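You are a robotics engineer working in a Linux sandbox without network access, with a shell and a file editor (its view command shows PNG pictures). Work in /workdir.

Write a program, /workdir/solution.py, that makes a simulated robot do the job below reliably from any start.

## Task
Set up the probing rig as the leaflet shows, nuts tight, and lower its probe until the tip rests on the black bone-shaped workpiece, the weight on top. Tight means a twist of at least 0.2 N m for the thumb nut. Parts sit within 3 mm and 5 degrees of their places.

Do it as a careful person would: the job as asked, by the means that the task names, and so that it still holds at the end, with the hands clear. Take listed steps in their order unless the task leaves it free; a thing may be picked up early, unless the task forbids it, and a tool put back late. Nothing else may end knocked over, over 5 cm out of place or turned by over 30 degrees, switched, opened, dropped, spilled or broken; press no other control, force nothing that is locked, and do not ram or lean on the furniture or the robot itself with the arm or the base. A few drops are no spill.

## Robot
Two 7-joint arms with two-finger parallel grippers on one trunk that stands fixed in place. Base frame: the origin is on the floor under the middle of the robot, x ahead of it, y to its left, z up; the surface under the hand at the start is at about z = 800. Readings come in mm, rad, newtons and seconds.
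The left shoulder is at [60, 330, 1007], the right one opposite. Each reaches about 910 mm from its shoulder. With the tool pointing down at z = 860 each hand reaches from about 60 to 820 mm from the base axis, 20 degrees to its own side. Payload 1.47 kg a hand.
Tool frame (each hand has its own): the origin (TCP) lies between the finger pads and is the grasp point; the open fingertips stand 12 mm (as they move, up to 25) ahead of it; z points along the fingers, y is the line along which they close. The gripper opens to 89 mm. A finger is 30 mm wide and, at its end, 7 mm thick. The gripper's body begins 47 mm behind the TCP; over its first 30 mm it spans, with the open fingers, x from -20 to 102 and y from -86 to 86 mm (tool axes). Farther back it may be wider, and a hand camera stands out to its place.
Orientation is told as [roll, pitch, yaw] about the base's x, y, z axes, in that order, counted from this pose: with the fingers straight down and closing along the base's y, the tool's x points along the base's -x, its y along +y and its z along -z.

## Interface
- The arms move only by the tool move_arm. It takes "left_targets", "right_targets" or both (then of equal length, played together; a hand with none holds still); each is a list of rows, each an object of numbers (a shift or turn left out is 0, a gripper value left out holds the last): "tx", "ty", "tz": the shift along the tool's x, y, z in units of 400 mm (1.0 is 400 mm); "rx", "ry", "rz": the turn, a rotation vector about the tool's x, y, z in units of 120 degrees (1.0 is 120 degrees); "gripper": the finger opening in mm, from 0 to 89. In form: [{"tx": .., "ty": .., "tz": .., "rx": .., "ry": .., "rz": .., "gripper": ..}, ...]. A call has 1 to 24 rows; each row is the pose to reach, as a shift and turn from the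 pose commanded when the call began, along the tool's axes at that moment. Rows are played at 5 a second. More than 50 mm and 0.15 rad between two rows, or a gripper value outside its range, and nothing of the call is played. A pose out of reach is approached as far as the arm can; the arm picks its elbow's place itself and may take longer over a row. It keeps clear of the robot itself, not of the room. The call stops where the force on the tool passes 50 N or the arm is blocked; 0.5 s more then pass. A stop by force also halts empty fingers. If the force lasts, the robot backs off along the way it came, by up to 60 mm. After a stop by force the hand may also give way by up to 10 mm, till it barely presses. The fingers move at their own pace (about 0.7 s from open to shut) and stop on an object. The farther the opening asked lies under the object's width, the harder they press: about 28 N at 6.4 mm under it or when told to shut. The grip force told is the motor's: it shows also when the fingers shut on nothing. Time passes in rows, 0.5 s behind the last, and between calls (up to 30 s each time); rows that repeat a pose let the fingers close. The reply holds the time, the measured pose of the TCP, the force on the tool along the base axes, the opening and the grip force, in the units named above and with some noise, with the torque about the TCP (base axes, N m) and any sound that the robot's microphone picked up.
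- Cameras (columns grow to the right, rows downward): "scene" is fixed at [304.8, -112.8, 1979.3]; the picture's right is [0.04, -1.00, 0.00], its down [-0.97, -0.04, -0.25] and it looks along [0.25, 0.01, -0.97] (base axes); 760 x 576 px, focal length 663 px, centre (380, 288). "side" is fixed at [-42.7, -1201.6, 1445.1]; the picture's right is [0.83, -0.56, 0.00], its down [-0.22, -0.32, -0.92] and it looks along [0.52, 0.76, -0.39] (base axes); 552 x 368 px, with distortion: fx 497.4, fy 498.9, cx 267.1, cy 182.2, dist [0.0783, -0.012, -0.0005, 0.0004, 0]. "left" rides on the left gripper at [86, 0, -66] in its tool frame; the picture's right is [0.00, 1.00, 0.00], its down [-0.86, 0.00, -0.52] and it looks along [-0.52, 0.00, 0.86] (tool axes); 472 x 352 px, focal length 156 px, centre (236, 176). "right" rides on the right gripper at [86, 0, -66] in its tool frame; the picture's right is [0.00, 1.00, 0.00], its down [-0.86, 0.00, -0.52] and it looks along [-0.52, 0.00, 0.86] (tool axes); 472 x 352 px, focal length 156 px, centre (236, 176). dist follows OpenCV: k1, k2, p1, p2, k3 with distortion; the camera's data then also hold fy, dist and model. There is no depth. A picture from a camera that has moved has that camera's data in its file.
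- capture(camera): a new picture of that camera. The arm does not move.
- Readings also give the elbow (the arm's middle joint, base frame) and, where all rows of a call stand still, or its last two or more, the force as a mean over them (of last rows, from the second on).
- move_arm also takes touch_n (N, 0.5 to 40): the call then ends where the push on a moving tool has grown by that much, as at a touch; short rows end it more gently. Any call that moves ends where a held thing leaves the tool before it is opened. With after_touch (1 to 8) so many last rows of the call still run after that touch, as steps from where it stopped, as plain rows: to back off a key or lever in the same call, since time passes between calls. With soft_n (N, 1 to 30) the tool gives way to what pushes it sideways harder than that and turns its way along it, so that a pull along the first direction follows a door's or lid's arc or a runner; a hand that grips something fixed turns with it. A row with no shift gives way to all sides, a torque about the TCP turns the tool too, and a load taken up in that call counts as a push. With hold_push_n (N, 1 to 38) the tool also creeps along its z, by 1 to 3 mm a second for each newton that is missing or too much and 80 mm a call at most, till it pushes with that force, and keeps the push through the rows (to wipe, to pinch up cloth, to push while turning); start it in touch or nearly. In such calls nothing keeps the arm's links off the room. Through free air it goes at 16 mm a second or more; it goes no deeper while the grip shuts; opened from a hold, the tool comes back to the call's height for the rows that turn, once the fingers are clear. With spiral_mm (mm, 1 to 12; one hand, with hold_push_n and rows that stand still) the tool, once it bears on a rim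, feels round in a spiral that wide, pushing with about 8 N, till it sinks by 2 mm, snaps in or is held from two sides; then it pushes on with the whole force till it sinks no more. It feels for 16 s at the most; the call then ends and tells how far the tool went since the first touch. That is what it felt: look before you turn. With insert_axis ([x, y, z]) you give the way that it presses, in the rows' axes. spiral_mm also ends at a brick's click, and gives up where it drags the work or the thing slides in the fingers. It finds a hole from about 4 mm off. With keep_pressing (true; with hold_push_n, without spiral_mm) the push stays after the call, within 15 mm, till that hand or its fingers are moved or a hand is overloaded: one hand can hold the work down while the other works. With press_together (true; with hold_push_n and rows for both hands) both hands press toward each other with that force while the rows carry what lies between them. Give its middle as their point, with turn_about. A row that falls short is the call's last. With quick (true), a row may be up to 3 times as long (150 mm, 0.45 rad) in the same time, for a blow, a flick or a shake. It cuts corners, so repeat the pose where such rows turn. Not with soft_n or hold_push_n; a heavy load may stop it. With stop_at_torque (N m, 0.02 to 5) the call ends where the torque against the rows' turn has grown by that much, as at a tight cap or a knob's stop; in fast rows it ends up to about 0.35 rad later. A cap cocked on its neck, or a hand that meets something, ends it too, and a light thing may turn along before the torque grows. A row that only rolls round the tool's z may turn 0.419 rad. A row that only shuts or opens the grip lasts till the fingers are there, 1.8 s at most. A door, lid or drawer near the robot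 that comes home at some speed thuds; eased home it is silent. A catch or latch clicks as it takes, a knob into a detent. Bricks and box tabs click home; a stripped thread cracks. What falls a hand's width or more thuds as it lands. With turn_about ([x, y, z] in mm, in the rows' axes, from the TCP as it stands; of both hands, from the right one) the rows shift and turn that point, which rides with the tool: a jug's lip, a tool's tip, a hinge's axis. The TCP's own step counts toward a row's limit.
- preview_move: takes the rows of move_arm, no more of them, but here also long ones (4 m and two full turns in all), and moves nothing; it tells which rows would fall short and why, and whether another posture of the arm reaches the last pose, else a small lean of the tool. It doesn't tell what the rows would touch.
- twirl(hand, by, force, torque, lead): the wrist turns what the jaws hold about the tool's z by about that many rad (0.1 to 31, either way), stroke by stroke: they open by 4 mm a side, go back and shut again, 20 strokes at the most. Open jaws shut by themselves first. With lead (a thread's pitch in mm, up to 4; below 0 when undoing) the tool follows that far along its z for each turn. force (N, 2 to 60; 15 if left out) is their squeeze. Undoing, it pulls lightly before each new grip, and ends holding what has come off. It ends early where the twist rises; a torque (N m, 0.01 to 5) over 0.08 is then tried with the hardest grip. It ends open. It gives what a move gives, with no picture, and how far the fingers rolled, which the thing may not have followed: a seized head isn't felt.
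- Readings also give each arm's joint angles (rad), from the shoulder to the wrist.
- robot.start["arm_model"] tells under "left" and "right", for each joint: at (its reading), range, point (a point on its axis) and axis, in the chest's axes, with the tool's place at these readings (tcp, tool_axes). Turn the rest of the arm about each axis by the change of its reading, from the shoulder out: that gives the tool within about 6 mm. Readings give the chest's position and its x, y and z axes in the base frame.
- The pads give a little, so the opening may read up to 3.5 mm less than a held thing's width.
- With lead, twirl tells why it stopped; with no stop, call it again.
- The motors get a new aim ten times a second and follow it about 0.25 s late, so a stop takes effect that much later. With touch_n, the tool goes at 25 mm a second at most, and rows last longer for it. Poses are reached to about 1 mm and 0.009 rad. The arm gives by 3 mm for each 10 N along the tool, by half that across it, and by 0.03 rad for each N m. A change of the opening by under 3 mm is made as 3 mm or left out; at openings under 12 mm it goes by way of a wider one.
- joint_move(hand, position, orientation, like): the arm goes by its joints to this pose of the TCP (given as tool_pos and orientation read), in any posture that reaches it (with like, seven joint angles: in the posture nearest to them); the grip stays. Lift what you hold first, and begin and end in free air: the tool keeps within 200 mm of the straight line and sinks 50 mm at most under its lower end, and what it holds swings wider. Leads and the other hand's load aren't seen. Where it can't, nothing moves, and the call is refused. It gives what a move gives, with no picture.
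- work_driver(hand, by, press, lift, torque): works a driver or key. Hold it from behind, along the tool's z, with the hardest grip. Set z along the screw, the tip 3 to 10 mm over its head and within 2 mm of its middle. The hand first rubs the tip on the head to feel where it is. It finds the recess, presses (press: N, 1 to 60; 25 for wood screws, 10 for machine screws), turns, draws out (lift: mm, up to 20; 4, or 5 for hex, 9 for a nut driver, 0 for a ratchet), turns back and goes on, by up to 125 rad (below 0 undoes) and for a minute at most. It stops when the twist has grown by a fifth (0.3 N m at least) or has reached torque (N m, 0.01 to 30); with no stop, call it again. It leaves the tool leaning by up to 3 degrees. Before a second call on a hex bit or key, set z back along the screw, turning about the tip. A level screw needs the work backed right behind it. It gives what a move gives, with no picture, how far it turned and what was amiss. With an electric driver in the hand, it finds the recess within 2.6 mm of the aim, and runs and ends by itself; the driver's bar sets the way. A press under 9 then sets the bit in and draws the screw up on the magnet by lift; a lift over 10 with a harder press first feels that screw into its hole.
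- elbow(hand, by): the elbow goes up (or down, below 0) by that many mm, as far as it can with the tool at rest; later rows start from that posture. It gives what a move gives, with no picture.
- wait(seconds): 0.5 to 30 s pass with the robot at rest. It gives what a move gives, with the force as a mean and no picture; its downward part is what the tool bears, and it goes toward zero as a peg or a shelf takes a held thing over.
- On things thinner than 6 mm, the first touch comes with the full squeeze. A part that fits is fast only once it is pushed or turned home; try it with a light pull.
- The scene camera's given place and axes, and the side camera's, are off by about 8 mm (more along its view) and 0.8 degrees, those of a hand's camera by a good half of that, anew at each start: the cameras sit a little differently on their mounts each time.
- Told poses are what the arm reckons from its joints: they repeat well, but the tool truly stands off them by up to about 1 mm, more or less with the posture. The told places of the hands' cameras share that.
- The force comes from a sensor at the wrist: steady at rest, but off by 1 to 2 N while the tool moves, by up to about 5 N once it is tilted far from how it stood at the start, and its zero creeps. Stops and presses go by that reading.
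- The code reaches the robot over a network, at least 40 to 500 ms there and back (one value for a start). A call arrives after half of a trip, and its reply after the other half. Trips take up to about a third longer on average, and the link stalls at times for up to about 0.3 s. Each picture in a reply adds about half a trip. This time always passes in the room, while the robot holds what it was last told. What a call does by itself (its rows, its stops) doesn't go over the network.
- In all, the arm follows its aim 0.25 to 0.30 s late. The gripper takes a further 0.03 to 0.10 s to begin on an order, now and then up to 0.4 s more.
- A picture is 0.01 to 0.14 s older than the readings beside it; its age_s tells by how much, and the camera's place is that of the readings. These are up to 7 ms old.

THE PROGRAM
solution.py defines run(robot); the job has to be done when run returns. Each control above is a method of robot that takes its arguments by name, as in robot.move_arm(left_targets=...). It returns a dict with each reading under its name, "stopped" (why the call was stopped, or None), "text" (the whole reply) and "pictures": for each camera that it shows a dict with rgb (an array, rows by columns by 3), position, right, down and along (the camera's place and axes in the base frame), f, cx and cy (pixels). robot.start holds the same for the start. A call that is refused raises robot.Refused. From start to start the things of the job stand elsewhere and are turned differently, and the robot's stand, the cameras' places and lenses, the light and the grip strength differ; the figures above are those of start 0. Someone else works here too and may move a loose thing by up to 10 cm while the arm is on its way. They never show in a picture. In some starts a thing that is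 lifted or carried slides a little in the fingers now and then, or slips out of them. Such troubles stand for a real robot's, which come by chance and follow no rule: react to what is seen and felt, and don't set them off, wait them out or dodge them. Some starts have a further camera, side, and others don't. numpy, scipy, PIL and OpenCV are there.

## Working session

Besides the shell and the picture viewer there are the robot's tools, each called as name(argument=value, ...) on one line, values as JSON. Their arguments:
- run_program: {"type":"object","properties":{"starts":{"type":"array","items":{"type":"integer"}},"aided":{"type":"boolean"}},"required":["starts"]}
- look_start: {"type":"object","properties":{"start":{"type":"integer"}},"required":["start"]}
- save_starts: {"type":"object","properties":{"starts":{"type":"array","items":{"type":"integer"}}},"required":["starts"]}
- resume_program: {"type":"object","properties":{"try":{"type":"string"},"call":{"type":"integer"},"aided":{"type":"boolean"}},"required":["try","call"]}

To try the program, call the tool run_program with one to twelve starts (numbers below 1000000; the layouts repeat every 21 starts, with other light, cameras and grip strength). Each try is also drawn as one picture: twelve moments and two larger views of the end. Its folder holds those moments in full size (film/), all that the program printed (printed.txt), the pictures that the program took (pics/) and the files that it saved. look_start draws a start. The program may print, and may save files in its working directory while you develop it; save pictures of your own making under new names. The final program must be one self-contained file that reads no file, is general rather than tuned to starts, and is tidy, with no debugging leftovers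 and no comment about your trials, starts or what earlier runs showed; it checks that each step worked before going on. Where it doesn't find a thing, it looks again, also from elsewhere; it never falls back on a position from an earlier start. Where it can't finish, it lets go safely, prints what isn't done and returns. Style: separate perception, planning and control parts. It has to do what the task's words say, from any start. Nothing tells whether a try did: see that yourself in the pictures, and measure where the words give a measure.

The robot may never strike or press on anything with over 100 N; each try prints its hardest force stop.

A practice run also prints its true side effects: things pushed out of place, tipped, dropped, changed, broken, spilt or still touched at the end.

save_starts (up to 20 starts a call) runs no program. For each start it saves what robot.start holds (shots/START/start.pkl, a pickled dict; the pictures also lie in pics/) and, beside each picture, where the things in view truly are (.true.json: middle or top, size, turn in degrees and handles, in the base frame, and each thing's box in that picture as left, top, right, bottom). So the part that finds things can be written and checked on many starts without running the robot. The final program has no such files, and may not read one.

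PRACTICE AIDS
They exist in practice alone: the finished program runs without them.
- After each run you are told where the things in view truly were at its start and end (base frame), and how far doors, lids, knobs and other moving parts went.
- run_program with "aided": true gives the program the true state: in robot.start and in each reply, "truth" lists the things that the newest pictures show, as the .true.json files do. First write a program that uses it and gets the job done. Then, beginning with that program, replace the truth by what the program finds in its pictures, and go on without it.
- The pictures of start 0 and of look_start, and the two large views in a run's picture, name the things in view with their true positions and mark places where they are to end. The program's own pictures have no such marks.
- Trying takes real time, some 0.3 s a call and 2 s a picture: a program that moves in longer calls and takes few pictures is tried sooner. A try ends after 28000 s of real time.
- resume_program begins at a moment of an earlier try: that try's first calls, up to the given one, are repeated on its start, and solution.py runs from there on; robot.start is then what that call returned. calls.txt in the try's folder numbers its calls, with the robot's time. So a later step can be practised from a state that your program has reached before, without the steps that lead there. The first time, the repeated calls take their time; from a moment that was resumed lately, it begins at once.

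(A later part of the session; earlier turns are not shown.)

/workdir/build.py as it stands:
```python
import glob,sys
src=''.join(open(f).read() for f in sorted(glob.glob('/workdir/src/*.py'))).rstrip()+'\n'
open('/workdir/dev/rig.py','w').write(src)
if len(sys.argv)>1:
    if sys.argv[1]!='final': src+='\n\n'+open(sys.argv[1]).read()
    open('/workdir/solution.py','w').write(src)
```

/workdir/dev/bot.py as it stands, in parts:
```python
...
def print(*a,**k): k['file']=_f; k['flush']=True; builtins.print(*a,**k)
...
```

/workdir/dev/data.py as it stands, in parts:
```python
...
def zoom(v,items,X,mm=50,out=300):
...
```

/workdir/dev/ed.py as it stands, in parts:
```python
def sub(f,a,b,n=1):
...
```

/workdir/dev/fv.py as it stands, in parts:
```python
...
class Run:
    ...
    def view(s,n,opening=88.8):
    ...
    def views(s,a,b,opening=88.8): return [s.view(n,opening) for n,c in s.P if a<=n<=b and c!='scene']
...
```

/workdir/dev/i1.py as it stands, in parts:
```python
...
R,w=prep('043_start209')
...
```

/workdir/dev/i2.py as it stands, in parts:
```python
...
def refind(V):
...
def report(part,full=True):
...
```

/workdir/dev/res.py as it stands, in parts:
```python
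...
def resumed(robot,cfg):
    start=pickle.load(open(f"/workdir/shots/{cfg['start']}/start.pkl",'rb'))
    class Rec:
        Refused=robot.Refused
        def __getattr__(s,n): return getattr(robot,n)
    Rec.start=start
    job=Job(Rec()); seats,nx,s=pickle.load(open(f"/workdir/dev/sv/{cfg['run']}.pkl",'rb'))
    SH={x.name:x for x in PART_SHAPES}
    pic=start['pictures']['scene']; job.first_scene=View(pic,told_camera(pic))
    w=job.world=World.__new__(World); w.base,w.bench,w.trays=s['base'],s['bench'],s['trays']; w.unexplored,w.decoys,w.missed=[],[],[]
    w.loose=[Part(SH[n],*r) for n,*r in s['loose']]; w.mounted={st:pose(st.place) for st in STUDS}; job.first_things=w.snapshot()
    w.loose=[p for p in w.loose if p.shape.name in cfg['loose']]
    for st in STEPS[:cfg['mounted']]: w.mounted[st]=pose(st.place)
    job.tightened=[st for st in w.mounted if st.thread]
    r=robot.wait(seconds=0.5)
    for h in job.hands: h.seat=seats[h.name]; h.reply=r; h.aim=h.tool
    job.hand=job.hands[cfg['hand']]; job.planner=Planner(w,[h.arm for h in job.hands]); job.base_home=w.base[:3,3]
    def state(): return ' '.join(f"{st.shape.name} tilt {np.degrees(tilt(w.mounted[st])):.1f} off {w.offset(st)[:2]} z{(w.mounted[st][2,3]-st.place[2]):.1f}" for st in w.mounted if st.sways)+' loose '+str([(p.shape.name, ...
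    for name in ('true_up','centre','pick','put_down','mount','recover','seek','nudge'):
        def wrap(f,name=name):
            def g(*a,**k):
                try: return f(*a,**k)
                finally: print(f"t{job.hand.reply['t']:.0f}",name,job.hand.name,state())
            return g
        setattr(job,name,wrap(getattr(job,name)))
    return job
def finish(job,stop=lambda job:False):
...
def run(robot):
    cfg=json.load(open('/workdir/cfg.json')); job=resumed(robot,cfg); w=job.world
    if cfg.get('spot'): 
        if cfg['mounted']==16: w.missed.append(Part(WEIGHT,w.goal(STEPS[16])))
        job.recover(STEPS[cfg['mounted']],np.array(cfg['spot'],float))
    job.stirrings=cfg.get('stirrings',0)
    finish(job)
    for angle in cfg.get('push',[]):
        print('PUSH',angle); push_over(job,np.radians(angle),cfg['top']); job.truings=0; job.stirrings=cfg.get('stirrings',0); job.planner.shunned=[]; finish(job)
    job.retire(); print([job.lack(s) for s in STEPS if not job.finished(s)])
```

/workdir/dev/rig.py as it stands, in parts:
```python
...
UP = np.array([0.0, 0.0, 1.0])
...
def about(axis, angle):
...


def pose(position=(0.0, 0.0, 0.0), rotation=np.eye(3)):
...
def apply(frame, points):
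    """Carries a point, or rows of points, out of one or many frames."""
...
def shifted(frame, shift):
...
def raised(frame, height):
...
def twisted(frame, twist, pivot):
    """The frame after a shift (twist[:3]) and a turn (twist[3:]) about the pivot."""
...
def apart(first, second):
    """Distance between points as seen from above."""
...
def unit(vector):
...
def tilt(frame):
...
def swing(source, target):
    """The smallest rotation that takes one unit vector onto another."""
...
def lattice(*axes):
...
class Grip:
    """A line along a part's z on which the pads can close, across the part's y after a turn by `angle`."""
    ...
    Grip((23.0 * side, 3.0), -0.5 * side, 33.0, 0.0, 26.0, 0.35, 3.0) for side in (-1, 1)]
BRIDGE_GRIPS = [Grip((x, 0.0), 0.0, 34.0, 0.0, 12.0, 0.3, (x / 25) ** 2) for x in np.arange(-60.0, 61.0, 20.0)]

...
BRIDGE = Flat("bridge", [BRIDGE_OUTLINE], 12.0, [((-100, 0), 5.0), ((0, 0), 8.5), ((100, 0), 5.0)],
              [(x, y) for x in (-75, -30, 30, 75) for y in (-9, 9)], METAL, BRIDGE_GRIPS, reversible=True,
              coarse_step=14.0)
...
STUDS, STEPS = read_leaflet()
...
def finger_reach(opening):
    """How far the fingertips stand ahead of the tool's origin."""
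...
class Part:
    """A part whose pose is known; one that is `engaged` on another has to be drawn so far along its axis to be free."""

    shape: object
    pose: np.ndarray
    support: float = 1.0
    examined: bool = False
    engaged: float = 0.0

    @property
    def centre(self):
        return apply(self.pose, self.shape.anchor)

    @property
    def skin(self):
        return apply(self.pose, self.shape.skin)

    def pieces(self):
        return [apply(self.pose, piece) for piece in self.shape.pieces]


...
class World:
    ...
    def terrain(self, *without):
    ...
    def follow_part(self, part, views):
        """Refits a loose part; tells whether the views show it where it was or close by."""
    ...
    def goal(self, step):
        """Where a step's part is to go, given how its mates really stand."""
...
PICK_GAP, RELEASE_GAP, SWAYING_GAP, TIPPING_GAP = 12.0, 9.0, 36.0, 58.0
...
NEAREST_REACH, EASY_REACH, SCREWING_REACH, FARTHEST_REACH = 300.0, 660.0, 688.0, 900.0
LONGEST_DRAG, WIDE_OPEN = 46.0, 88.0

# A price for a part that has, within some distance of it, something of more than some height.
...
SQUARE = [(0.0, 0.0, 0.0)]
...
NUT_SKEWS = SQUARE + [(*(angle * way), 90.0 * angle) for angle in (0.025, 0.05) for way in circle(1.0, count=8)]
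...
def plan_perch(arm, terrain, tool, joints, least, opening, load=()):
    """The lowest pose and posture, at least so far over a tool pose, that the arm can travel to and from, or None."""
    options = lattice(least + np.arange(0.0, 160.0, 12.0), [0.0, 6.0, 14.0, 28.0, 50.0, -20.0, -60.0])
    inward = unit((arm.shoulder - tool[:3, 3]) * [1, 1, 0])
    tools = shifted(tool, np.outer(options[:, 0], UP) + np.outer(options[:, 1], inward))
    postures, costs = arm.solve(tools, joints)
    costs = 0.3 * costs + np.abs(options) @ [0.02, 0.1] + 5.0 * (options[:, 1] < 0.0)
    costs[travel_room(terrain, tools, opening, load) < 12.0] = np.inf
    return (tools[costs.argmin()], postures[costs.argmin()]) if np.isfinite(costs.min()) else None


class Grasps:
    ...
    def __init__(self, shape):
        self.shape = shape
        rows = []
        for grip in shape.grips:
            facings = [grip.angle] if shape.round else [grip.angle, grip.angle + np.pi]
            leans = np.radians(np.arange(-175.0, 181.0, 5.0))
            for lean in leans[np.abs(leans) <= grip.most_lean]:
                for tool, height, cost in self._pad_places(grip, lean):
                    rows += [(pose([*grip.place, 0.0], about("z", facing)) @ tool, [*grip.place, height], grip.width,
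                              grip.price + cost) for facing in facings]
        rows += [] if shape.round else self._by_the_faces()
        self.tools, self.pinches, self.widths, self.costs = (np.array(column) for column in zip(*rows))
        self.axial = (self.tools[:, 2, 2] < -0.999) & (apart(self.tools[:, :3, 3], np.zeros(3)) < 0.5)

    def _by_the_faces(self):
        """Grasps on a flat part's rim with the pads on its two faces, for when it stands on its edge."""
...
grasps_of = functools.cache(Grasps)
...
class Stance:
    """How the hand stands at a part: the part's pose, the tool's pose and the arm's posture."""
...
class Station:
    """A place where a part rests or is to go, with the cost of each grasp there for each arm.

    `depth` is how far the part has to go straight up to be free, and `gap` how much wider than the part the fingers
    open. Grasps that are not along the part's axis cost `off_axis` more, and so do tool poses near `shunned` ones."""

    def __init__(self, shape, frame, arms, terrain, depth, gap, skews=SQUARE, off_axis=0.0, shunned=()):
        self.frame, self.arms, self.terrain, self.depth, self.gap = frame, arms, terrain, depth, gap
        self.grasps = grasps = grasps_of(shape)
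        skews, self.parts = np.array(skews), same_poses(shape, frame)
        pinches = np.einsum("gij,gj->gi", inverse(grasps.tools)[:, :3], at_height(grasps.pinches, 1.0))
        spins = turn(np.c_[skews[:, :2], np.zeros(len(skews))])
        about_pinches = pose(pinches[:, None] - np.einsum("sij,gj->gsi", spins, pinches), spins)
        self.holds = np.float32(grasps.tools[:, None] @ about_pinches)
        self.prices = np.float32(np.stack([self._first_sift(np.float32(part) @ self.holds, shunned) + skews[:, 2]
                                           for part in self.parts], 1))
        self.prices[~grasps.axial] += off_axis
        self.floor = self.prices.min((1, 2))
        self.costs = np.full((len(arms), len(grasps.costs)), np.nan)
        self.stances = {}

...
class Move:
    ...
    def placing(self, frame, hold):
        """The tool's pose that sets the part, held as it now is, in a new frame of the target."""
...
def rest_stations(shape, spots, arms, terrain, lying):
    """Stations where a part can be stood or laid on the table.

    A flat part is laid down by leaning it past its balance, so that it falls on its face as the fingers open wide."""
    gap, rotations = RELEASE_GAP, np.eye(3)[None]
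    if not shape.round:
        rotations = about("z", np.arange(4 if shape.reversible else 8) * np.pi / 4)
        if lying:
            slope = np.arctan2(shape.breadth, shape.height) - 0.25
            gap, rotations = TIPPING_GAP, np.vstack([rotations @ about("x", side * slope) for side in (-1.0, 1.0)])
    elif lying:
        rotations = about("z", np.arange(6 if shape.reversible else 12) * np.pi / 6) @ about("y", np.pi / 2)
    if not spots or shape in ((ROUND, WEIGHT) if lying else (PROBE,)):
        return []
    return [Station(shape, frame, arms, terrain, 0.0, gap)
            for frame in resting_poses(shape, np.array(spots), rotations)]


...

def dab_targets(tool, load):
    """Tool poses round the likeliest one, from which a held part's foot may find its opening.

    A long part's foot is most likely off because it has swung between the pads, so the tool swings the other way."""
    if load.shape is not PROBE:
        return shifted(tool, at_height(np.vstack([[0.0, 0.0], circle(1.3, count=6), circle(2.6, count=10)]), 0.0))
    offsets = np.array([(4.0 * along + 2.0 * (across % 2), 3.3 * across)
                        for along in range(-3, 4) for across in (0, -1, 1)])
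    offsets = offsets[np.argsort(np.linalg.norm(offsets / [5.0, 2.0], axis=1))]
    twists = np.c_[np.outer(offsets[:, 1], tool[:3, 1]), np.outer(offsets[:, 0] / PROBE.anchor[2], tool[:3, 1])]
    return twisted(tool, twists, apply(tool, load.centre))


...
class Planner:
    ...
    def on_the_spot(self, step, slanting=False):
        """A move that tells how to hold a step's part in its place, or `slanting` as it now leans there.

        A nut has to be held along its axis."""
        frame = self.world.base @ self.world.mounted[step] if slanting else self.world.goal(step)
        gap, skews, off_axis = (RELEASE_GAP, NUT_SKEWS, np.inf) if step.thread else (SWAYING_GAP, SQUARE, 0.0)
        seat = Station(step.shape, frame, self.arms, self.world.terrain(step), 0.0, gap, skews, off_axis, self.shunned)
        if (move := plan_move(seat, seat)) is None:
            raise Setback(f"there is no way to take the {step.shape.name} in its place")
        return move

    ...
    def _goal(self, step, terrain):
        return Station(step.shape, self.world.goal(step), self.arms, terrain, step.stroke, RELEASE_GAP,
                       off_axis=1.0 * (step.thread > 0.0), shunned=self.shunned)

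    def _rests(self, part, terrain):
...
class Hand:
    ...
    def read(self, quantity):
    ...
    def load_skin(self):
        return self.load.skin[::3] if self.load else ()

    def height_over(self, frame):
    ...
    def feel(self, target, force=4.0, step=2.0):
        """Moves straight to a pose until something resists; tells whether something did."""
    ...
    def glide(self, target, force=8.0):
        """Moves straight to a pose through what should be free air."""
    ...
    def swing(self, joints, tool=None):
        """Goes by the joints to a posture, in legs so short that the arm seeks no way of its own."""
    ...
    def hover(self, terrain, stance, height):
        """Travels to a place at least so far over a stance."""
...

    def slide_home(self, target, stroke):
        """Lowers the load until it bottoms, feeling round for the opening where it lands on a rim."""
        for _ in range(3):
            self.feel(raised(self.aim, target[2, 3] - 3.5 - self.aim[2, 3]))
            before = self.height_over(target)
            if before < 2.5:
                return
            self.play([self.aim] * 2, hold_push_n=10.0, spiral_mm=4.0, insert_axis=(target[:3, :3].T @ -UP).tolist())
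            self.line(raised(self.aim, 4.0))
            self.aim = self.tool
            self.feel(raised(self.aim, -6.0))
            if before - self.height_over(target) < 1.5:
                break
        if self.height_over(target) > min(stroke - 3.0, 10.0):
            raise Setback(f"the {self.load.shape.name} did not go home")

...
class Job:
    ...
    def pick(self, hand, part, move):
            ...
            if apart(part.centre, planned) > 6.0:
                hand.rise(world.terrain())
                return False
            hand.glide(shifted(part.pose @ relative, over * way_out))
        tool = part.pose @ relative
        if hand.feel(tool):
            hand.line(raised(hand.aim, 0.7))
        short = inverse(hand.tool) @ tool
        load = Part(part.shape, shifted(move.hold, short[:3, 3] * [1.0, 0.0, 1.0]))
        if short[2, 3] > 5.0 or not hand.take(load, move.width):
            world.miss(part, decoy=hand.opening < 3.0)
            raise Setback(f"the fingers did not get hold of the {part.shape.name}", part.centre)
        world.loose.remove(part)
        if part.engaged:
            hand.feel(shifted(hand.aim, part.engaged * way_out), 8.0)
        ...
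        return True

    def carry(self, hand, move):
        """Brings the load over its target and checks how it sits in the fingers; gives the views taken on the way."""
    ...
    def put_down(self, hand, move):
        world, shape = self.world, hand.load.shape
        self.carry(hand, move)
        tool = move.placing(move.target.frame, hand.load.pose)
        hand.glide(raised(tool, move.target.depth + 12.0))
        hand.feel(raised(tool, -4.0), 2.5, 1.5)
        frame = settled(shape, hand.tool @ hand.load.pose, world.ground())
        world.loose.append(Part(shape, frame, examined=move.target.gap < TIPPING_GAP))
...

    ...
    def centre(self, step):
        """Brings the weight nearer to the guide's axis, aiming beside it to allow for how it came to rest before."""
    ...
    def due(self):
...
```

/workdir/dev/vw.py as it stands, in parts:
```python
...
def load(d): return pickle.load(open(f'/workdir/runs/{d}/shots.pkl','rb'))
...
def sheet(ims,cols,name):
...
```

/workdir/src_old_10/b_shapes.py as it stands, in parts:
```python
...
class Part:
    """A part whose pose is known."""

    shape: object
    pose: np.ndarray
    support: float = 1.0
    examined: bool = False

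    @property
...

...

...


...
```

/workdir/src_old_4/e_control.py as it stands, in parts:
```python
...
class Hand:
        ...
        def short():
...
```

```bash
cd /workdir && cat dev/ed.py && sed -n 1,120p src/a_geometry.py && grep -n "def resting_poses" -A14 src/c_perception.py && grep -n "def settled" -A22 src/c_perception.py && grep -n "def refit_resting" -A25 src/c_perception.py && grep -n "def grounded" -A14 src/c_perception.py; ls dev/sv
```

```text
def sub(f,a,b,n=1):
    s=open('/workdir/src/'+f).read(); assert s.count(a)>=1,(f,a); assert n!=1 or s.count(a)==1,(f,a,s.count(a)); open('/workdir/src/'+f,'w').write(s.replace(a,b))
def cut(f,a,b,new):
    s=open('/workdir/src/'+f).read(); assert s.count(a)==1,(f,a,s.count(a)); i=s.index(a); j=s.index(b,i+1) if b else len(s); open('/workdir/src/'+f,'w').write(s[:i]+new+s[j:])
A,B,C,D,E,F='a_geometry.py','b_shapes.py','c_perception.py','d_planning.py','e_control.py','f_job.py'
"""Sets up the probing rig as its leaflet shows.

The file has five parts: geometry, the shapes of things, perception, planning and control, followed by the job
itself. Lengths are in mm, angles in rad, and poses are 4 x 4 matrices in the robot's base frame.
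"""

import contextlib
import copy
import functools
import itertools
import warnings
from dataclasses import dataclass

import cv2
import numpy as np
from scipy.optimize import least_squares
from scipy.spatial.transform import Rotation


class Setback(Exception):
    """Something did not work out; the job looks again, at `spot` if one is given, and makes a new try."""

    def __init__(self, reason, spot=None):
        super().__init__(reason)
        self.spot = spot


# ======================================================================================================================
# Geometry
# ======================================================================================================================

UP = np.array([0.0, 0.0, 1.0])
FINGERS_DOWN = np.diag([-1.0, 1.0, -1.0])


def turn(vector):
    """Rotation matrices for one or many rotation vectors."""
    vector = np.asarray(vector, float)
    return Rotation.from_rotvec(vector.reshape(-1, 3)).as_matrix().reshape(vector.shape[:-1] + (3, 3))


def turn_vector(rotation):
    return Rotation.from_matrix(rotation).as_rotvec()


def about(axis, angle):
    return turn(np.multiply.outer(angle, np.eye(3)["xyz".index(axis)]))


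def pose(position=(0.0, 0.0, 0.0), rotation=np.eye(3)):
    position = np.asarray(position, float)
    result = np.zeros(np.broadcast_shapes(position.shape[:-1], rotation.shape[:-2]) + (4, 4))
    result[..., :3, :3], result[..., :3, 3], result[..., 3, 3] = rotation, position, 1.0
    return result


def inverse(frame):
    back = np.swapaxes(frame[..., :3, :3], -1, -2)
    return pose(-np.einsum("...ij,...j->...i", back, frame[..., :3, 3]), back)


def apply(frame, points):
    """Carries a point, or rows of points, out of one or many frames."""
    points = np.asarray(points, float)
    if points.ndim == 1:
        return frame[..., :3, :3] @ points + frame[..., :3, 3]
    return points @ np.swapaxes(frame[..., :3, :3], -1, -2) + frame[..., None, :3, 3]


def shifted(frame, shift):
    return pose(frame[..., :3, 3] + shift, frame[..., :3, :3])


def raised(frame, height):
    return shifted(frame, np.multiply.outer(height, UP))


def twisted(frame, twist, pivot):
    """The frame after a shift (twist[:3]) and a turn (twist[3:]) about the pivot."""
    spin = turn(twist[..., 3:])
    position = np.einsum("...ij,...j->...i", spin, frame[..., :3, 3] - pivot) + pivot + twist[..., :3]
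    return pose(position, spin @ frame[..., :3, :3])


def between(start, end, fraction):
    spin = turn(np.multiply.outer(fraction, turn_vector(end[:3, :3] @ start[:3, :3].T)))
    return pose(start[:3, 3] + np.multiply.outer(fraction, end[:3, 3] - start[:3, 3]), spin @ start[:3, :3])


def gap(first, second):
    """Distance and angle between two poses."""
    return (np.linalg.norm(first[:3, 3] - second[:3, 3]),
            np.linalg.norm(turn_vector(first[:3, :3] @ second[:3, :3].T)))


def apart(first, second):
    """Distance between points as seen from above."""
    return np.linalg.norm((first - second)[..., :2], axis=-1)


def unit(vector):
    return vector / (np.linalg.norm(vector, axis=-1, keepdims=True) + 1e-9)


def tilt(frame):
    return np.arccos(np.clip(frame[..., 2, 2], -1.0, 1.0))


def heading(frame):
    return np.arctan2(frame[..., 1, 0], frame[..., 0, 0])


def swing(source, target):
    """The smallest rotation that takes one unit vector onto another."""
    axis = np.cross(source, target)
    angle = np.arctan2(np.linalg.norm(axis, axis=-1), np.sum(source * target, -1))
    return turn(unit(axis + [1e-7, 0.0, 0.0]) * angle[..., None])


def aligned(frame, direction, pivot=(0.0, 0.0, 0.0)):
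327:def resting_poses(shape, places, rotations):
328-    """The shape in each rotation with its anchor over each place and its lowest point at that place's height."""
329-    turned = shape.anchor @ np.swapaxes(rotations, 1, 2)
330-    turned[:, 2] = np.min(rotations[:, 2] @ shape.skin.T, 1)
331-    return pose(places[:, None] - turned, rotations).reshape(-1, 4, 4)
332-
333-
334-def likely_places(shape, views, places, height):
335-    """The places over which most views show the shape's colour or, for bare metal, some edge."""
336-    points = places + (height if shape.round else shape.height + 3.0) * UP
337-    hits, looks = np.zeros((2, len(places)))
338-    for view in views:
339-        pixels, depths = view.project(points)
340-        index, seen = view.cells(pixels, depths)
341-        seen &= np.linalg.norm(points - view.eye, axis=1) < 330.0
362:def settled(shape, frame, ground):
363-    """The pose set down on the level surface that it all but stands or lies on, or the pose as it is."""
364-    slack = 0.09 if shape.size < 30.0 else 0.035
365-    flat = unit(frame[:3, 2] * [1.0, 1.0, 0.0])
366-    for axis in (UP, -UP, flat) if shape in (DOWEL, COLUMN, BUSH) else (UP, -UP):
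367-        if frame[:3, 2] @ axis > np.cos(slack):
368-            frame = aligned(frame, axis, shape.anchor)
369-            drop = apply(frame, shape.skin)[:, 2].min() - ground.height(apply(frame, shape.anchor), 1.5)
370-            if -10.0 < drop < 4.5:
371-                return raised(frame, -drop)
372-    skin = apply(frame, shape.skin)
373-    drop = max(ground.headroom(skin, 0.0), min(ground.headroom(skin, -3.0), 0.0))
374-    return raised(frame, -drop) if -10.0 < drop < 2.5 else frame
375-
376-
377-def refit_resting(shape, frame, views, ground, across=1.5):
378-    """Refits a part that rests on the ground, keeping it there."""
379-    frame = settled(shape, frame, ground)
380-    wobble = 1e-3 if tilt(frame) < 1e-3 else 0.5 / shape.size
381-    found = fit(shape, frame, views, leeway(across, 0.3, wobble, min(0.1, across / shape.size)))
382-    found.pose = settled(shape, found.pose, ground)
383-    return found
384-
377:def refit_resting(shape, frame, views, ground, across=1.5):
378-    """Refits a part that rests on the ground, keeping it there."""
379-    frame = settled(shape, frame, ground)
380-    wobble = 1e-3 if tilt(frame) < 1e-3 else 0.5 / shape.size
381-    found = fit(shape, frame, views, leeway(across, 0.3, wobble, min(0.1, across / shape.size)))
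382-    found.pose = settled(shape, found.pose, ground)
383-    return found
384-
385-
386-def slide_along(shape, frame, views):
387-    """The best of the poses along the shape's long axis."""
388-    poses = frame @ pose(np.outer(np.arange(-12.0, 12.1, 1.5), UP if shape.round else [1.0, 0.0, 0.0]))
389-    return poses[np.argmax(score(shape, poses, views))]
390-
391-
392-def refine(shape, frame, views):
393-    wobble = min(0.15, 3.0 / shape.size)
394-    return fit(shape, frame, views, leeway(3.0, 3.0, wobble, wobble))
395-
396-
397-def attitudes(shape):
398-    """Sets of rotations in which a part may be found, the likeliest set first."""
399-    def all_round(count, lean_axis, leans):
400-        count //= 1 + (shape.reversible and leans[0] != 1.0)
401-        span = np.pi if shape.reversible and leans[0] != 1.0 else 2 * np.pi
402-        return np.vstack([about("z", np.arange(count) * span / count) @ about(lean_axis, lean) for lean in leans])
356:def grounded(shape, poses, ground, sunk=1.0):
357-    """Which poses rest on or near the ground, with the shape's core no deeper inside it than `sunk`."""
358-    return ((ground.headroom(apply(poses, shape.core), -3.0) > -sunk)
359-            & (ground.headroom(apply(poses, shape.skin), 0.0) < 14.0))
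360-
361-
362-def settled(shape, frame, ground):
363-    """The pose set down on the level surface that it all but stands or lies on, or the pose as it is."""
364-    slack = 0.09 if shape.size < 30.0 else 0.035
365-    flat = unit(frame[:3, 2] * [1.0, 1.0, 0.0])
366-    for axis in (UP, -UP, flat) if shape in (DOWEL, COLUMN, BUSH) else (UP, -UP):
367-        if frame[:3, 2] @ axis > np.cos(slack):
368-            frame = aligned(frame, axis, shape.anchor)
369-            drop = apply(frame, shape.skin)[:, 2].min() - ground.height(apply(frame, shape.anchor), 1.5)
370-            if -10.0 < drop < 4.5:
037_start168.pkl
037_start169.pkl
037_start170.pkl
037_start171.pkl
037_start172.pkl
037_start173.pkl
037_start174.pkl
037_start175.pkl
037_start176.pkl
037_start177.pkl
038_start178.pkl
038_start179.pkl
038_start180.pkl
038_start181.pkl
038_start182.pkl
038_start183.pkl
038_start184.pkl
038_start185.pkl
038_start186.pkl
038_start187.pkl
038_start188.pkl
039_start189.pkl
039_start199.pkl
043_start209.pkl
```

```bash
cd /workdir && PYTHONPATH=dev python3 - <<'X'
from ed import *
sub(B,'''BRIDGE_GRIPS = [Grip((x, 0.0), 0.0, 34.0, 0.0, 12.0, 0.3, (x / 25) ** 2) for x in np.arange(-60.0, 61.0, 20.0)]''',
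'''BRIDGE_GRIPS = [Grip((x, 0.0), 0.0, 34.0, 0.0, 12.0, 0.3, abs(x) / 30) for x in np.arange(-100.0, 101.0, 20.0)]''')
sub(B,'''    """A part whose pose is known; one that is `engaged` on another has to be drawn so far along its axis to be free."""
''','''    """A part whose pose is known.

    One that is `engaged` on another has to be drawn so far along its axis to be free; a `dangling` one is held so far
    from its middle that it may swing down between the pads."""
''')
sub(B,'''    engaged: float = 0.0
''','''    engaged: float = 0.0
    dangling: bool = False
''')
sub(D,'''LONGEST_DRAG, WIDE_OPEN = 46.0, 88.0
''','''LONGEST_DRAG, WIDE_OPEN, FIRM_LEVER = 46.0, 88.0, 38.0
''')
sub(D,'''    options = lattice(least + np.arange(0.0, 160.0, 12.0), [0.0, 6.0, 14.0, 28.0, 50.0, -20.0, -60.0])
''','''    options = lattice(least + np.arange(0.0, 320.0, 12.0), [0.0, 6.0, 14.0, 28.0, 50.0, 90.0, -20.0, -60.0])
''')
sub(D,'''        self.axial = (self.tools[:, 2, 2] < -0.999) & (apart(self.tools[:, :3, 3], np.zeros(3)) < 0.5)
''','''        self.axial = (self.tools[:, 2, 2] < -0.999) & (apart(self.tools[:, :3, 3], np.zeros(3)) < 0.5)
        self.dangling = np.abs(self.pinches[:, 0] - shape.anchor[0]) > FIRM_LEVER
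''')
sub(D,'''    open. Grasps that are not along the part's axis cost `off_axis` more, and so do tool poses near `shunned` ones."""

    def __init__(self, shape, frame, arms, terrain, depth, gap, skews=SQUARE, off_axis=0.0, shunned=()):''',
'''    open. Each grasp has a `surcharge` here, and so do tool poses near `shunned` ones."""

    def __init__(self, shape, frame, arms, terrain, depth, gap, skews=SQUARE, surcharge=0.0, shunned=()):''')
sub(D,'''        self.prices[~grasps.axial] += off_axis
''','''        self.prices += np.reshape(surcharge, (-1, 1, 1))
''')
sub(D,'''        gap, skews, off_axis = (RELEASE_GAP, NUT_SKEWS, np.inf) if step.thread else (SWAYING_GAP, SQUARE, 0.0)
        seat = Station(step.shape, frame, self.arms, self.world.terrain(step), 0.0, gap, skews, off_axis, self.shunned)
''','''        gap, skews = (RELEASE_GAP, NUT_SKEWS) if step.thread else (SWAYING_GAP, SQUARE)
        barred = np.where(grasps_of(step.shape).axial | (not step.thread), 0.0, np.inf)
        seat = Station(step.shape, frame, self.arms, self.world.terrain(step), 0.0, gap, skews, barred, self.shunned)
''')
sub(D,'''        return Station(step.shape, self.world.goal(step), self.arms, terrain, step.stroke, RELEASE_GAP,
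                       off_axis=1.0 * (step.thread > 0.0), shunned=self.shunned)
''','''        grasps = grasps_of(step.shape)
        surcharge = np.where(grasps.dangling, np.inf, (step.thread > 0.0) & ~grasps.axial)
        return Station(step.shape, self.world.goal(step), self.arms, terrain, step.stroke, RELEASE_GAP,
                       surcharge=surcharge, shunned=self.shunned)
''')
sub(D,'''    A flat part is laid down by leaning it past its balance, so that it falls on its face as the fingers open wide."""
    gap, rotations = RELEASE_GAP, np.eye(3)[None]
    if not shape.round:
''','''    A flat part is laid down by leaning it past its balance, so that it falls on its face as the fingers open wide.
    One that is already level may also be held with the fingertips a little below it."""
    gap, rotations = RELEASE_GAP, np.eye(3)[None]
    if not shape.round:
        spots = [spot + (0.0 if lying else 4.0) * UP for spot in spots]
''')
sub(D,'''def dab_targets(tool, load):''','''def swept_skin(load, opening):
    """Points on a held part, in the tool's frame, in every pose to which it may swing."""
    if not load.dangling:
        return load.skin[::3]
    twists = np.outer(-np.sign(load.centre[0]) * np.arange(0.0, 1.9, 0.3), [0.0, 0.0, 0.0, 0.0, 1.0, 0.0])
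    return apply(twisted(np.eye(4), twists, [0.0, 0.0, finger_reach(opening) - 5.0]), load.skin[::9]).reshape(-1, 3)


def laying_arc(tool, load):
    """Tool poses that lead down to a pose round a dangling part's far end, which lays it flat however it hangs."""
    span = (apply(tool, load.centre) - tool[:3, 3]) * [1.0, 1.0, 0.0]
    span += load.shape.size * unit(span)
    angles = np.linspace(np.pi / 2, 0.25, 5)[:, None]
    return shifted(tool, (1.0 - np.cos(angles)) * span + np.sin(angles) * np.linalg.norm(span) * UP)


def dab_targets(tool, load):''')
sub(E,'''        return self.load.skin[::3] if self.load else ()
''','''        return swept_skin(self.load, self.opening) if self.load else ()
''')
sub(E,'''    def slide_home(self, target, stroke):''','''    def lay_out(self, terrain, stance):
        """Brings a dangling load down in an arc until it is all but level over the place of a stance."""
        arc = laying_arc(stance.tool, self.load)
        self.hover(terrain, Stance(stance.part, arc[0], stance.joints), 20.0)
        for tool in arc:
            self.glide(tool)

    def slide_home(self, target, stroke):''')
sub(F,'''        load = Part(part.shape, shifted(move.hold, short[:3, 3] * [1.0, 0.0, 1.0]))
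''','''        load = Part(part.shape, shifted(move.hold, short[:3, 3] * [1.0, 0.0, 1.0]), dangling=move.dangling)
''')
sub(D,'''    @property
    def hold(self):''','''    @property
    def dangling(self):
        return self.source.grasps.dangling[self.grasp]

    @property
    def hold(self):''')
sub(F,'''        self.carry(hand, move)
        tool = move.placing(move.target.frame, hand.load.pose)
        hand.glide(raised(tool, move.target.depth + 12.0))
        hand.feel(raised(tool, -4.0), 2.5, 1.5)
''','''        if move.dangling:
            self.stance = move.place
            hand.lay_out(world.terrain(), move.place)
        else:
            self.carry(hand, move)
        tool = move.placing(move.target.frame, hand.load.pose)
        hand.glide(raised(tool, move.target.depth + 12.0))
        hand.feel(raised(tool, -8.0), 2.5, 1.5)
''')
X
python3 build.py && cd dev && python3 i2.py
```

```text
bone [729. 379. 819.] t0 0.64; bowe [738. 224. 819.] t0 0.67; roun [656. 400. 819.] t0 0.69; datu [548. 279. 828.] t0 0.49; dowe [541. 185. 821.] t0 0.68; dowe [564. 323. 827.] t0 0.58; dowe [681. 307. 827.] t0 0.57; dowe [632. 188. 827.] t0 0.56; dowe [614. 476. 806.] t90 0.47; prob [ 660. -217.  921.] t0 0.64; brid [ 770. -371.  815.] t34 0.64; weig [ 546. -379.  812.] t12 0.65; guid [ 648. -276.  819.] t0 0.63; thum [ 719. -158.  814.] t0 0.62; thum [ 569. -213.  814.] t0 0.53; colu [ 612. -413.  842.] t0 0.63; colu [ 699. -307.  842.] t0 0.63;
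bench [660.76  14.1  800.  ] 0.21177770286226333
[[   0.09   -0.99    0.13  772.4 ]
 [   1.      0.1    -0.   -371.83]
 [  -0.01    0.13    0.99  804.77]
 [   0.      0.      0.      1.  ]] [ 110.99 -386.34   10.72] 7.464509805217905
t 4.211827754974365 direct False
8.4263553751523 1 [-100.      0.      6.99] 4.5578631158625615 
 [[  -0.09   -0.99    0.07  762.64]
 [  -1.      0.09   -0.02 -471.06]
 [   0.01   -0.07   -1.    829.94]
 [   0.      0.      0.      1.  ]] [-0.2   1.   -0.    0.93 -0.    1.14  1.47]
-100.0 4.333333333333334 [ inf 3.85] [0.08 0.  ]
-80.0 3.533333333333333 [ inf 4.21] [0.08 0.  ]
-60.0 2.7333333333333334 [ inf 5.88] [0.08 0.  ]
-40.0 1.9333333333333331 [inf inf] [0.08 0.  ]
-20.0 1.1333333333333333 [inf inf] [0.09 0.  ]
0.0 0.3333333333333333 [inf inf] [0.09 0.  ]
20.0 1.1333333333333333 [inf inf] [0.09 0.  ]
40.0 1.9333333333333331 [inf inf] [0.08 0.  ]
60.0 2.7333333333333334 [ inf 5.88] [0.08 0.  ]
80.0 3.533333333333333 [ inf 4.21] [0.08 0.  ]
100.0 4.333333333333334 [ inf 3.85] [0.08 0.  ]
[array([370.98, -46.98, 800.  ]), array([ 372.65, -496.97,  800.  ]), array([ 371.43, -166.97,  800.  ])]
[[  0.71  -0.71   0.   370.98]
 [  0.71   0.71   0.   -46.98]
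 [  0.     0.     1.   804.  ]
 [  0.     0.     0.     1.  ]]
[[   0.12   -0.98    0.18  777.12]
 [   0.99    0.12   -0.03 -396.11]
 [   0.01    0.19    0.98  804.04]
 [   0.      0.      0.      1.  ]] [ 115.95 -410.81    9.93] 10.76574262365939
t 2.03385591506958 direct False
8.68323594406525 1 [-60.     0.     8.91] 3.5182166885467776 
 [[  -0.12   -0.97    0.21  767.52]
 [  -0.99    0.12   -0.02 -455.6 ]
 [  -0.01   -0.21   -0.98  831.1 ]
 [   0.      0.      0.      1.  ]] [-0.18  0.86  0.    1.23  0.03  0.84  1.5 ]
-100.0 4.333333333333334 [ inf 4.56] [0.08 0.  ]
-80.0 3.533333333333333 [inf 4.6] [0.08 0.  ]
-60.0 2.7333333333333334 [ inf 5.16] [0.08 0.  ]
-40.0 1.9333333333333331 [ inf 5.31] [0.08 0.  ]
-20.0 1.1333333333333333 [inf inf] [0.09 0.  ]
0.0 0.3333333333333333 [inf inf] [0.09 0.  ]
20.0 1.1333333333333333 [inf inf] [0.09 0.  ]
40.0 1.9333333333333331 [ inf 5.31] [0.08 0.  ]
60.0 2.7333333333333334 [ inf 5.16] [0.08 0.  ]
80.0 3.533333333333333 [inf 4.6] [0.08 0.  ]
100.0 4.333333333333334 [ inf 4.56] [0.08 0.  ]
```

save_starts(starts=[209])

```text
shots/209: start.pkl, pics/000_scene.true.json, pics/000_right.true.json, pics/000_left.true.json, pics/000_side.true.json
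```

```bash
cd /workdir && python3 - <<'X'
s=open('dev/res.py').read()
s=s.replace("""    w.loose=[p for p in w.loose if p.shape.name in cfg['loose']]
""","""    w.loose=[p for p in w.loose if p.shape.name in cfg['loose']]
    home=w.base[:3,3].copy()
    if cfg.get('base'): w.base=pose([*cfg['base'][:2],818.],about('z',np.radians(cfg['base'][2])))
""")
s=s.replace("job.base_home=w.base[:3,3]","job.base_home=home")
s=s.replace("    finish(job)\n    for angle","    finish(job,lambda job:job.due() is not None and STEPS.index(job.due())>=cfg.get('until',99))\n    for angle")
s=s.replace("(p.shape.name,p.centre.round(0)) for p in w.loose])","(p.shape.name,p.centre.round(0),round(np.degrees(tilt(p.pose)))) for p in w.loose if p.shape.name in cfg.get('show',cfg['loose'])])+f' | tool {job.hand.tool[:3,3]} w {job.hand.opening} '+str([(t['centre'],t.get('tilt')) for t in job.hand.reply.get('truth',[]) if t['name']=='probe bridge'])")
open('dev/res.py','w').write(s)
X
echo '{"start":209,"run":"043_start209","loose":["probe","bridge","weight","guide bush","thumb nut"],"show":["bridge"],"mounted":11,"hand":1,"base":[657,17,-95],"spot":[770,-372,815],"until":12}' > cfg.json; python3 build.py dev/res.py; cat shots/209/pics/*scene.true.json | head -c 900
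```

```text
{"time_s": 0.0, "things": [{"name": "probing base", "centre": [670.0, 26.0, 858.0], "size": [250.0, 170.0, 116.0], "yaw": -87.0, "tilt": 0, "foot_top_z": [800.0, 916.0], "box": [285, 240, 450, 367]}, {"name": "locating dowel", "centre": [541.0, 187.0, 821.0], "size": [12.0, 12.0, 42.0], "yaw": 77.0, "tilt": 0, "foot_top_z": [800.0, 842.0], "box": [279, 386, 290, 398]}, {"name": "locating dowel", "centre": [564.0, 325.0, 827.0], "size": [12.0, 12.0, 42.0], "yaw": 156.0, "tilt": 0, "foot_top_z": [806.0, 848.0], "box": [191, 388, 204, 400]}, {"name": "locating dowel", "centre": [632.0, 189.0, 827.0], "size": [12.0, 12.0, 42.0], "yaw": -174.0, "tilt": 0, "foot_top_z": [806.0, 848.0], "box": [269, 332, 280, 345]}, {"name": "locating dowel", "centre": [681.0, 308.0, 827.0], "size": [12.0, 12.0, 42.0], "yaw": -156.0, "tilt": 0, "foot_top_z": [806.0, 848.0], "box": [193, 317, 206, 331]}, {"name"
```

resume_program(try="043_start209", call=571, aided=true)

```text
start 209: the program ran to its end; ended at 2071 s after 464 calls; force stops 0; side effects: none; picture: runs/046_start209/film.png
truly, at the start (base frame, mm): probing base middle [670.0, 26.0, 858.0], turned -87.0 degrees; locating dowel middle [541.0, 187.0, 821.0], turned 77.0 degrees; locating dowel middle [564.0, 325.0, 827.0], turned 156.0 degrees; locating dowel middle [632.0, 189.0, 827.0], turned -174.0 degrees; locating dowel middle [681.0, 308.0, 827.0], turned -156.0 degrees; locating dowel middle [617.0, 477.0, 806.0], turned -1.0 degrees; bone-shaped workpiece middle [730.0, 379.0, 819.0], turned -90.0 degrees; bowed workpiece middle [738.0, 224.0, 819.0], turned 103.0 degrees; round workpiece middle [657.0, 401.0, 819.0], turned 157.0 degrees; datum ball middle [549.0,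 281.0, 828.0], turned -65.0 degrees; bridge column middle [698.0, -308.0, 842.0], turned 142.0 degrees; bridge column middle [611.0, -414.0, 842.0], turned 127.0 degrees; probe bridge middle [769.0, -373.0, 815.0], turned 88.0 degrees; guide bush middle [647.0, -277.0, 818.0], turned -69.0 degrees; plunger probe middle [659.0, -216.0, 879.0], turned -90.0 degrees; probe weight middle [545.0, -379.0, 811.0], turned -180.0 degrees
truly, at the end (base frame, mm): probing base middle [657.0, 17.0, 858.0], turned -95.0 degrees; locating dowel middle [700.0, 54.0, 827.0], turned -51.0 degrees; locating dowel middle [693.0, -26.0, 827.0], turned 118.0 degrees; locating dowel middle [608.0, 54.0, 827.0], turned 149.0 degrees; locating dowel middle [612.0, 113.0, 827.0], turned 167.0 degrees; locating dowel middle [609.0, -11.0, 827.0], turned -175.0 degrees; bone-shaped workpiece middle [697.0, 18.0, 831.0], turned -95.0 degrees; bowed workpiece middle [618.0, 82.0, 831.0], turned -95.0 degrees; round workpiece middle [610.0, -10.0, 831.0], turned 91.0 degrees; datum ball middle [604.0, -76.0, 835.0], turned -101.0 degrees; bridge column middle [689.0, -86.0, 854.0], turned -158.0 degrees; bridge column middle [705.0, 114.0, 854.0], turned 172.0 degrees; probe bridge middle [697.0, 14.0, 896.0], turned -94.0 degrees; guide bush middle [647.0, -277.0, 819.0], turned -69.0 degrees; plunger probe middle [659.0, -216.0, 879.0], turned -90.0 degrees; probe weight middle [544.0, -379.0, 811.0], turned -180.0 degrees
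t1151 recover right  loose [('bridge', array([ 774., -374.,  815.]), 35)] | tool [ 748.4 -420.7  945.6] w 10.9 [([773.0, -373.0, 811.0], 10)]
t1195 nudge right  loose [] | tool [ 759.7 -369.2  865.3] w 0.0 [([773.0, -373.0, 811.0], 10)]
Trying again: the fingers did not meet the bridge
t1224 recover right  loose [('bridge', array([ 774., -373.,  811.]), 7)] | tool [ 742.5 -446.4  932.4] w 10.9 [([773.0, -373.0, 811.0], 10)]
t1255 pick right  loose [] | tool [ 761.5 -451.7  838. ] w 20.3 [([782.0, -373.0, 812.0], 21)]
Trying again: the fingers did not get hold of the bridge
t1284 recover right  loose [('bridge', array([ 811., -301.,  818.]), 81)] | tool [ 750.8 -421.8  945.4] w 31.7 [([781.0, -373.0, 809.0], 12)]
t1352 recover right  loose [] | tool [ 434.2 -118.   928.6] w 31.7 [([781.0, -373.0, 809.0], 12)]
t1383 recover left  loose [] | tool [375.9 141.  929.5] w 33.6 [([781.0, -373.0, 809.0], 12)]
t1423 recover right  loose [] | tool [ 318.3 -213.   928.6] w 31.7 [([781.0, -373.0, 809.0], 12)]
t1469 recover right  loose [] | tool [ 528.3 -206.8  928.5] w 31.7 [([781.0, -373.0, 809.0], 12)]
t1740 seek right  loose [('bridge', array([ 783., -372.,  809.]), 11)] | tool [747.8 -53.9 931.9] w 31.7 [([781.0, -373.0, 809.0], 12)]
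t1814 pick right  loose [] | tool [ 773.2 -453.   915.8] w 12.0 [([788.0, -376.0, 869.0], 78)]
Trying again: the bridge slipped
t1849 put_down right  loose [] | tool [ 317.1 -101.3  857. ] w 12.0 [([374.0, -44.0, 817.0], 90)]
t1882 recover right  loose [] | tool [ 740.  -405.9  945.3] w 23.2 [([374.0, -44.0, 817.0], 90)]
t1920 recover right  loose [('bridge', array([374., -45., 817.]), 90)] | tool [ 434.9 -118.4  929.1] w 23.2 [([374.0, -44.0, 817.0], 90)]
t1920 seek right  loose [('bridge', array([374., -45., 817.]), 90)] | tool [ 434.9 -118.4  929.1] w 23.2 [([374.0, -44.0, 817.0], 90)]
t1969 pick right  loose [] | tool [372.7 -46.  868.8] w 12.0 [([375.0, -46.0, 837.0], 88)]
t1991 put_down right  loose [('bridge', array([371.,  72., 818.]), 56)] | tool [370.9  89.8 901.6] w 72.0 [([373.0, 82.0, 806.0], 0)]
t2033 pick left  loose [] | tool [367.5  83.1 849.6] w 33.9 [([373.0, 83.0, 826.0], 0)]
t2065 mount left  loose [] | tool [696.3  18.6 969.7] w 45.6 [([697.0, 14.0, 896.0], 0)]
['placing a thumb nut', 'placing a thumb nut', 'placing a guide bush', 'placing a probe', 'placing a weight']
```

```bash
cd /workdir && ls runs/046_start209/pics/*.png | sed 's/.*\///' | sort -n | head -40 | tr '\n' ' '; cat > dev/i3.py <<'X'
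from i2 import *
R2=Run('046_start209'); R2.seat=R.seat
ns=[n for n,c in R2.P]
print(ns[:40])
X
cd dev; python3 i3.py | tail -1; sed -n '572,660p' ../runs/046_start209/calls.txt | awk '{printf "%s:%s:%s  ", $1,$2,substr($4,1,5)} END{print ""}' | fold -w 220
```

```text
625_right.png 632_right.png 636_right.png 639_right.png 642_right.png 645_right.png 649_right.png 652_right.png 655_right.png 668_right.png 671_right.png 674_right.png 677_right.png 680_right.png 685_right.png 688_right.png 698_right.png 701_right.png 704_right.png 707_right.png 710_right.png 715_right.png 719_right.png 723_right.png 727_scene.png 731_right.png 734_right.png 737_right.png 740_right.png 743_right.png 748_left.png 751_left.png 754_left.png 757_left.png 760_left.png 767_right.png 770_right.png 773_right.png 776_right.png 779_right.png [625, 632, 636, 639, 642, 645, 649, 652, 655, 668, 671, 674, 677, 680, 685, 688, 698, 701, 704, 707, 710, 715, 719, 723, 727, 731, 734, 737, 740, 743, 748, 751, 754, 757, 760, 767, 770, 773, 776, 779]
572:1122.3:wait  573:1125.7:move_  574:1128.3:joint  575:1130.9:joint  576:1132.3:joint  577:1133.8:wait  578:1134.2:captu  579:1136.4:joint  580:1137.9:wait  581:1138.3:captu  582:1141.1:joint  583:1142.6:wait  584:1143
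.0:captu  585:1145.8:joint  586:1147.3:wait  587:1147.8:captu  588:1149.9:joint  589:1151.3:wait  590:1151.8:captu  591:1155.3:joint  592:1158.2:joint  593:1159.7:wait  594:1160.2:captu  595:1163.6:joint  596:1165.0:wait
  597:1165.6:captu  598:1169.0:joint  599:1170.4:wait  600:1170.9:captu  601:1181.9:move_  602:1184.9:joint  603:1187.8:joint  604:1189.6:move_  605:1193.4:move_  606:1195.3:move_  607:1196.9:move_  608:1200.4:move_  609
:1203.1:joint  610:1205.2:joint  611:1206.6:wait  612:1207.2:captu  613:1209.2:joint  614:1210.7:wait  615:1211.1:captu  616:1213.8:joint  617:1215.4:wait  618:1215.8:captu  619:1218.6:joint  620:1220.1:wait  621:1220.5:
captu  622:1222.5:joint  623:1224.1:wait  624:1224.6:captu  625:1234.6:move_  626:1237.7:joint  627:1240.5:joint  628:1242.1:wait  629:1242.6:captu  630:1245.3:move_  631:1246.8:wait  632:1247.3:captu  633:1248.8:move_  
634:1252.4:move_  635:1254.6:move_  636:1256.3:move_  637:1262.1:move_  638:1264.1:joint  639:1265.6:joint  640:1267.1:wait  641:1267.5:captu  642:1269.6:joint  643:1271.1:wait  644:1271.6:captu  645:1274.3:joint  646:12
75.8:wait  647:1276.3:captu  648:1279.0:joint  649:1280.5:wait  650:1281.0:captu  651:1283.1:joint  652:1284.5:wait  653:1285.0:captu  654:1297.6:joint  655:1300.2:joint  656:1301.6:joint  657:1303.1:wait  658:1303.6:cap
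tu  659:1306.5:joint  660:1307.9:joint  
```

```bash
cd /workdir/dev && cat > i3.py <<'X'
from i2 import *
R2=Run('046_start209'); R2.seat=R.seat
part=refind(R2.views(668,680,10.9)); P,move=report(part,False)
V=[]
for n in (685,688):
    v=R2.view(n,46.); V.append(v); print('tool',v.tool[:3,3], v.tool[:3,:3]); w.follow_part(part,V); print(part.pose,np.degrees(tilt(part.pose)),part.centre)
ims=[zoom(v,[(BRIDGE,part.pose)],apply(part.pose,[-60,0,6.]) if apply(part.pose,[-60,0,6.])[1]<-380 else apply(part.pose,[60,0,6.]),80,500) for v in V+R2.views(668,677,10.9)]
sheet(ims,3,'a.png')
X
python3 i3.py | tail -32
```

```text
bone [729. 379. 819.] t0 0.64; bowe [738. 224. 819.] t0 0.67; roun [656. 400. 819.] t0 0.69; datu [548. 279. 828.] t0 0.49; dowe [541. 185. 821.] t0 0.68; dowe [564. 323. 827.] t0 0.58; dowe [681. 307. 827.] t0 0.57; dowe [632. 188. 827.] t0 0.56; dowe [614. 476. 806.] t90 0.47; prob [ 660. -217.  921.] t0 0.64; brid [ 770. -371.  815.] t34 0.64; weig [ 546. -379.  812.] t12 0.65; guid [ 648. -276.  819.] t0 0.63; thum [ 719. -158.  814.] t0 0.62; thum [ 569. -213.  814.] t0 0.53; colu [ 612. -413.  842.] t0 0.63; colu [ 699. -307.  842.] t0 0.63;
bench [660.76  14.1  800.  ] 0.21177770286226333
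[[   0.09   -0.99    0.14  772.56]
 [   1.      0.1     0.   -371.9 ]
 [  -0.02    0.14    0.99  805.13]
 [   0.      0.      0.      1.  ]] [ 111.2  -386.38   11.07] 7.967833874273865
t 3.968427896499634 direct False
8.402583878914546 1 [80.    0.    7.96] 4.000246606090874 
 [[  -0.09   -0.96    0.26  761.48]
 [  -1.      0.09   -0.04 -450.75]
 [   0.02   -0.26   -0.97  831.95]
 [   0.      0.      0.      1.  ]] [-0.17  0.79  0.    1.36  0.    0.72  1.49]
tool [ 761.8  -451.36  893.36] [[-0.09 -0.96  0.27]
 [-1.    0.09 -0.04]
 [ 0.02 -0.27 -0.96]]
[[   0.1    -0.99    0.14  771.99]
 [   1.      0.1     0.   -372.03]
 [  -0.02    0.14    0.99  805.05]
 [   0.      0.      0.      1.  ]] 8.019531279539864 [ 772.83 -372.01  810.99]
tool [ 760.3  -451.36  858.66] [[-0.09 -0.96  0.27]
 [-1.    0.08 -0.04]
 [ 0.02 -0.27 -0.96]]
[[   0.09   -0.99    0.14  771.94]
 [   1.      0.1     0.   -371.82]
 [  -0.01    0.14    0.99  804.85]
 [   0.      0.      0.      1.  ]] 8.155709030031463 [ 772.79 -371.82  810.79]
```

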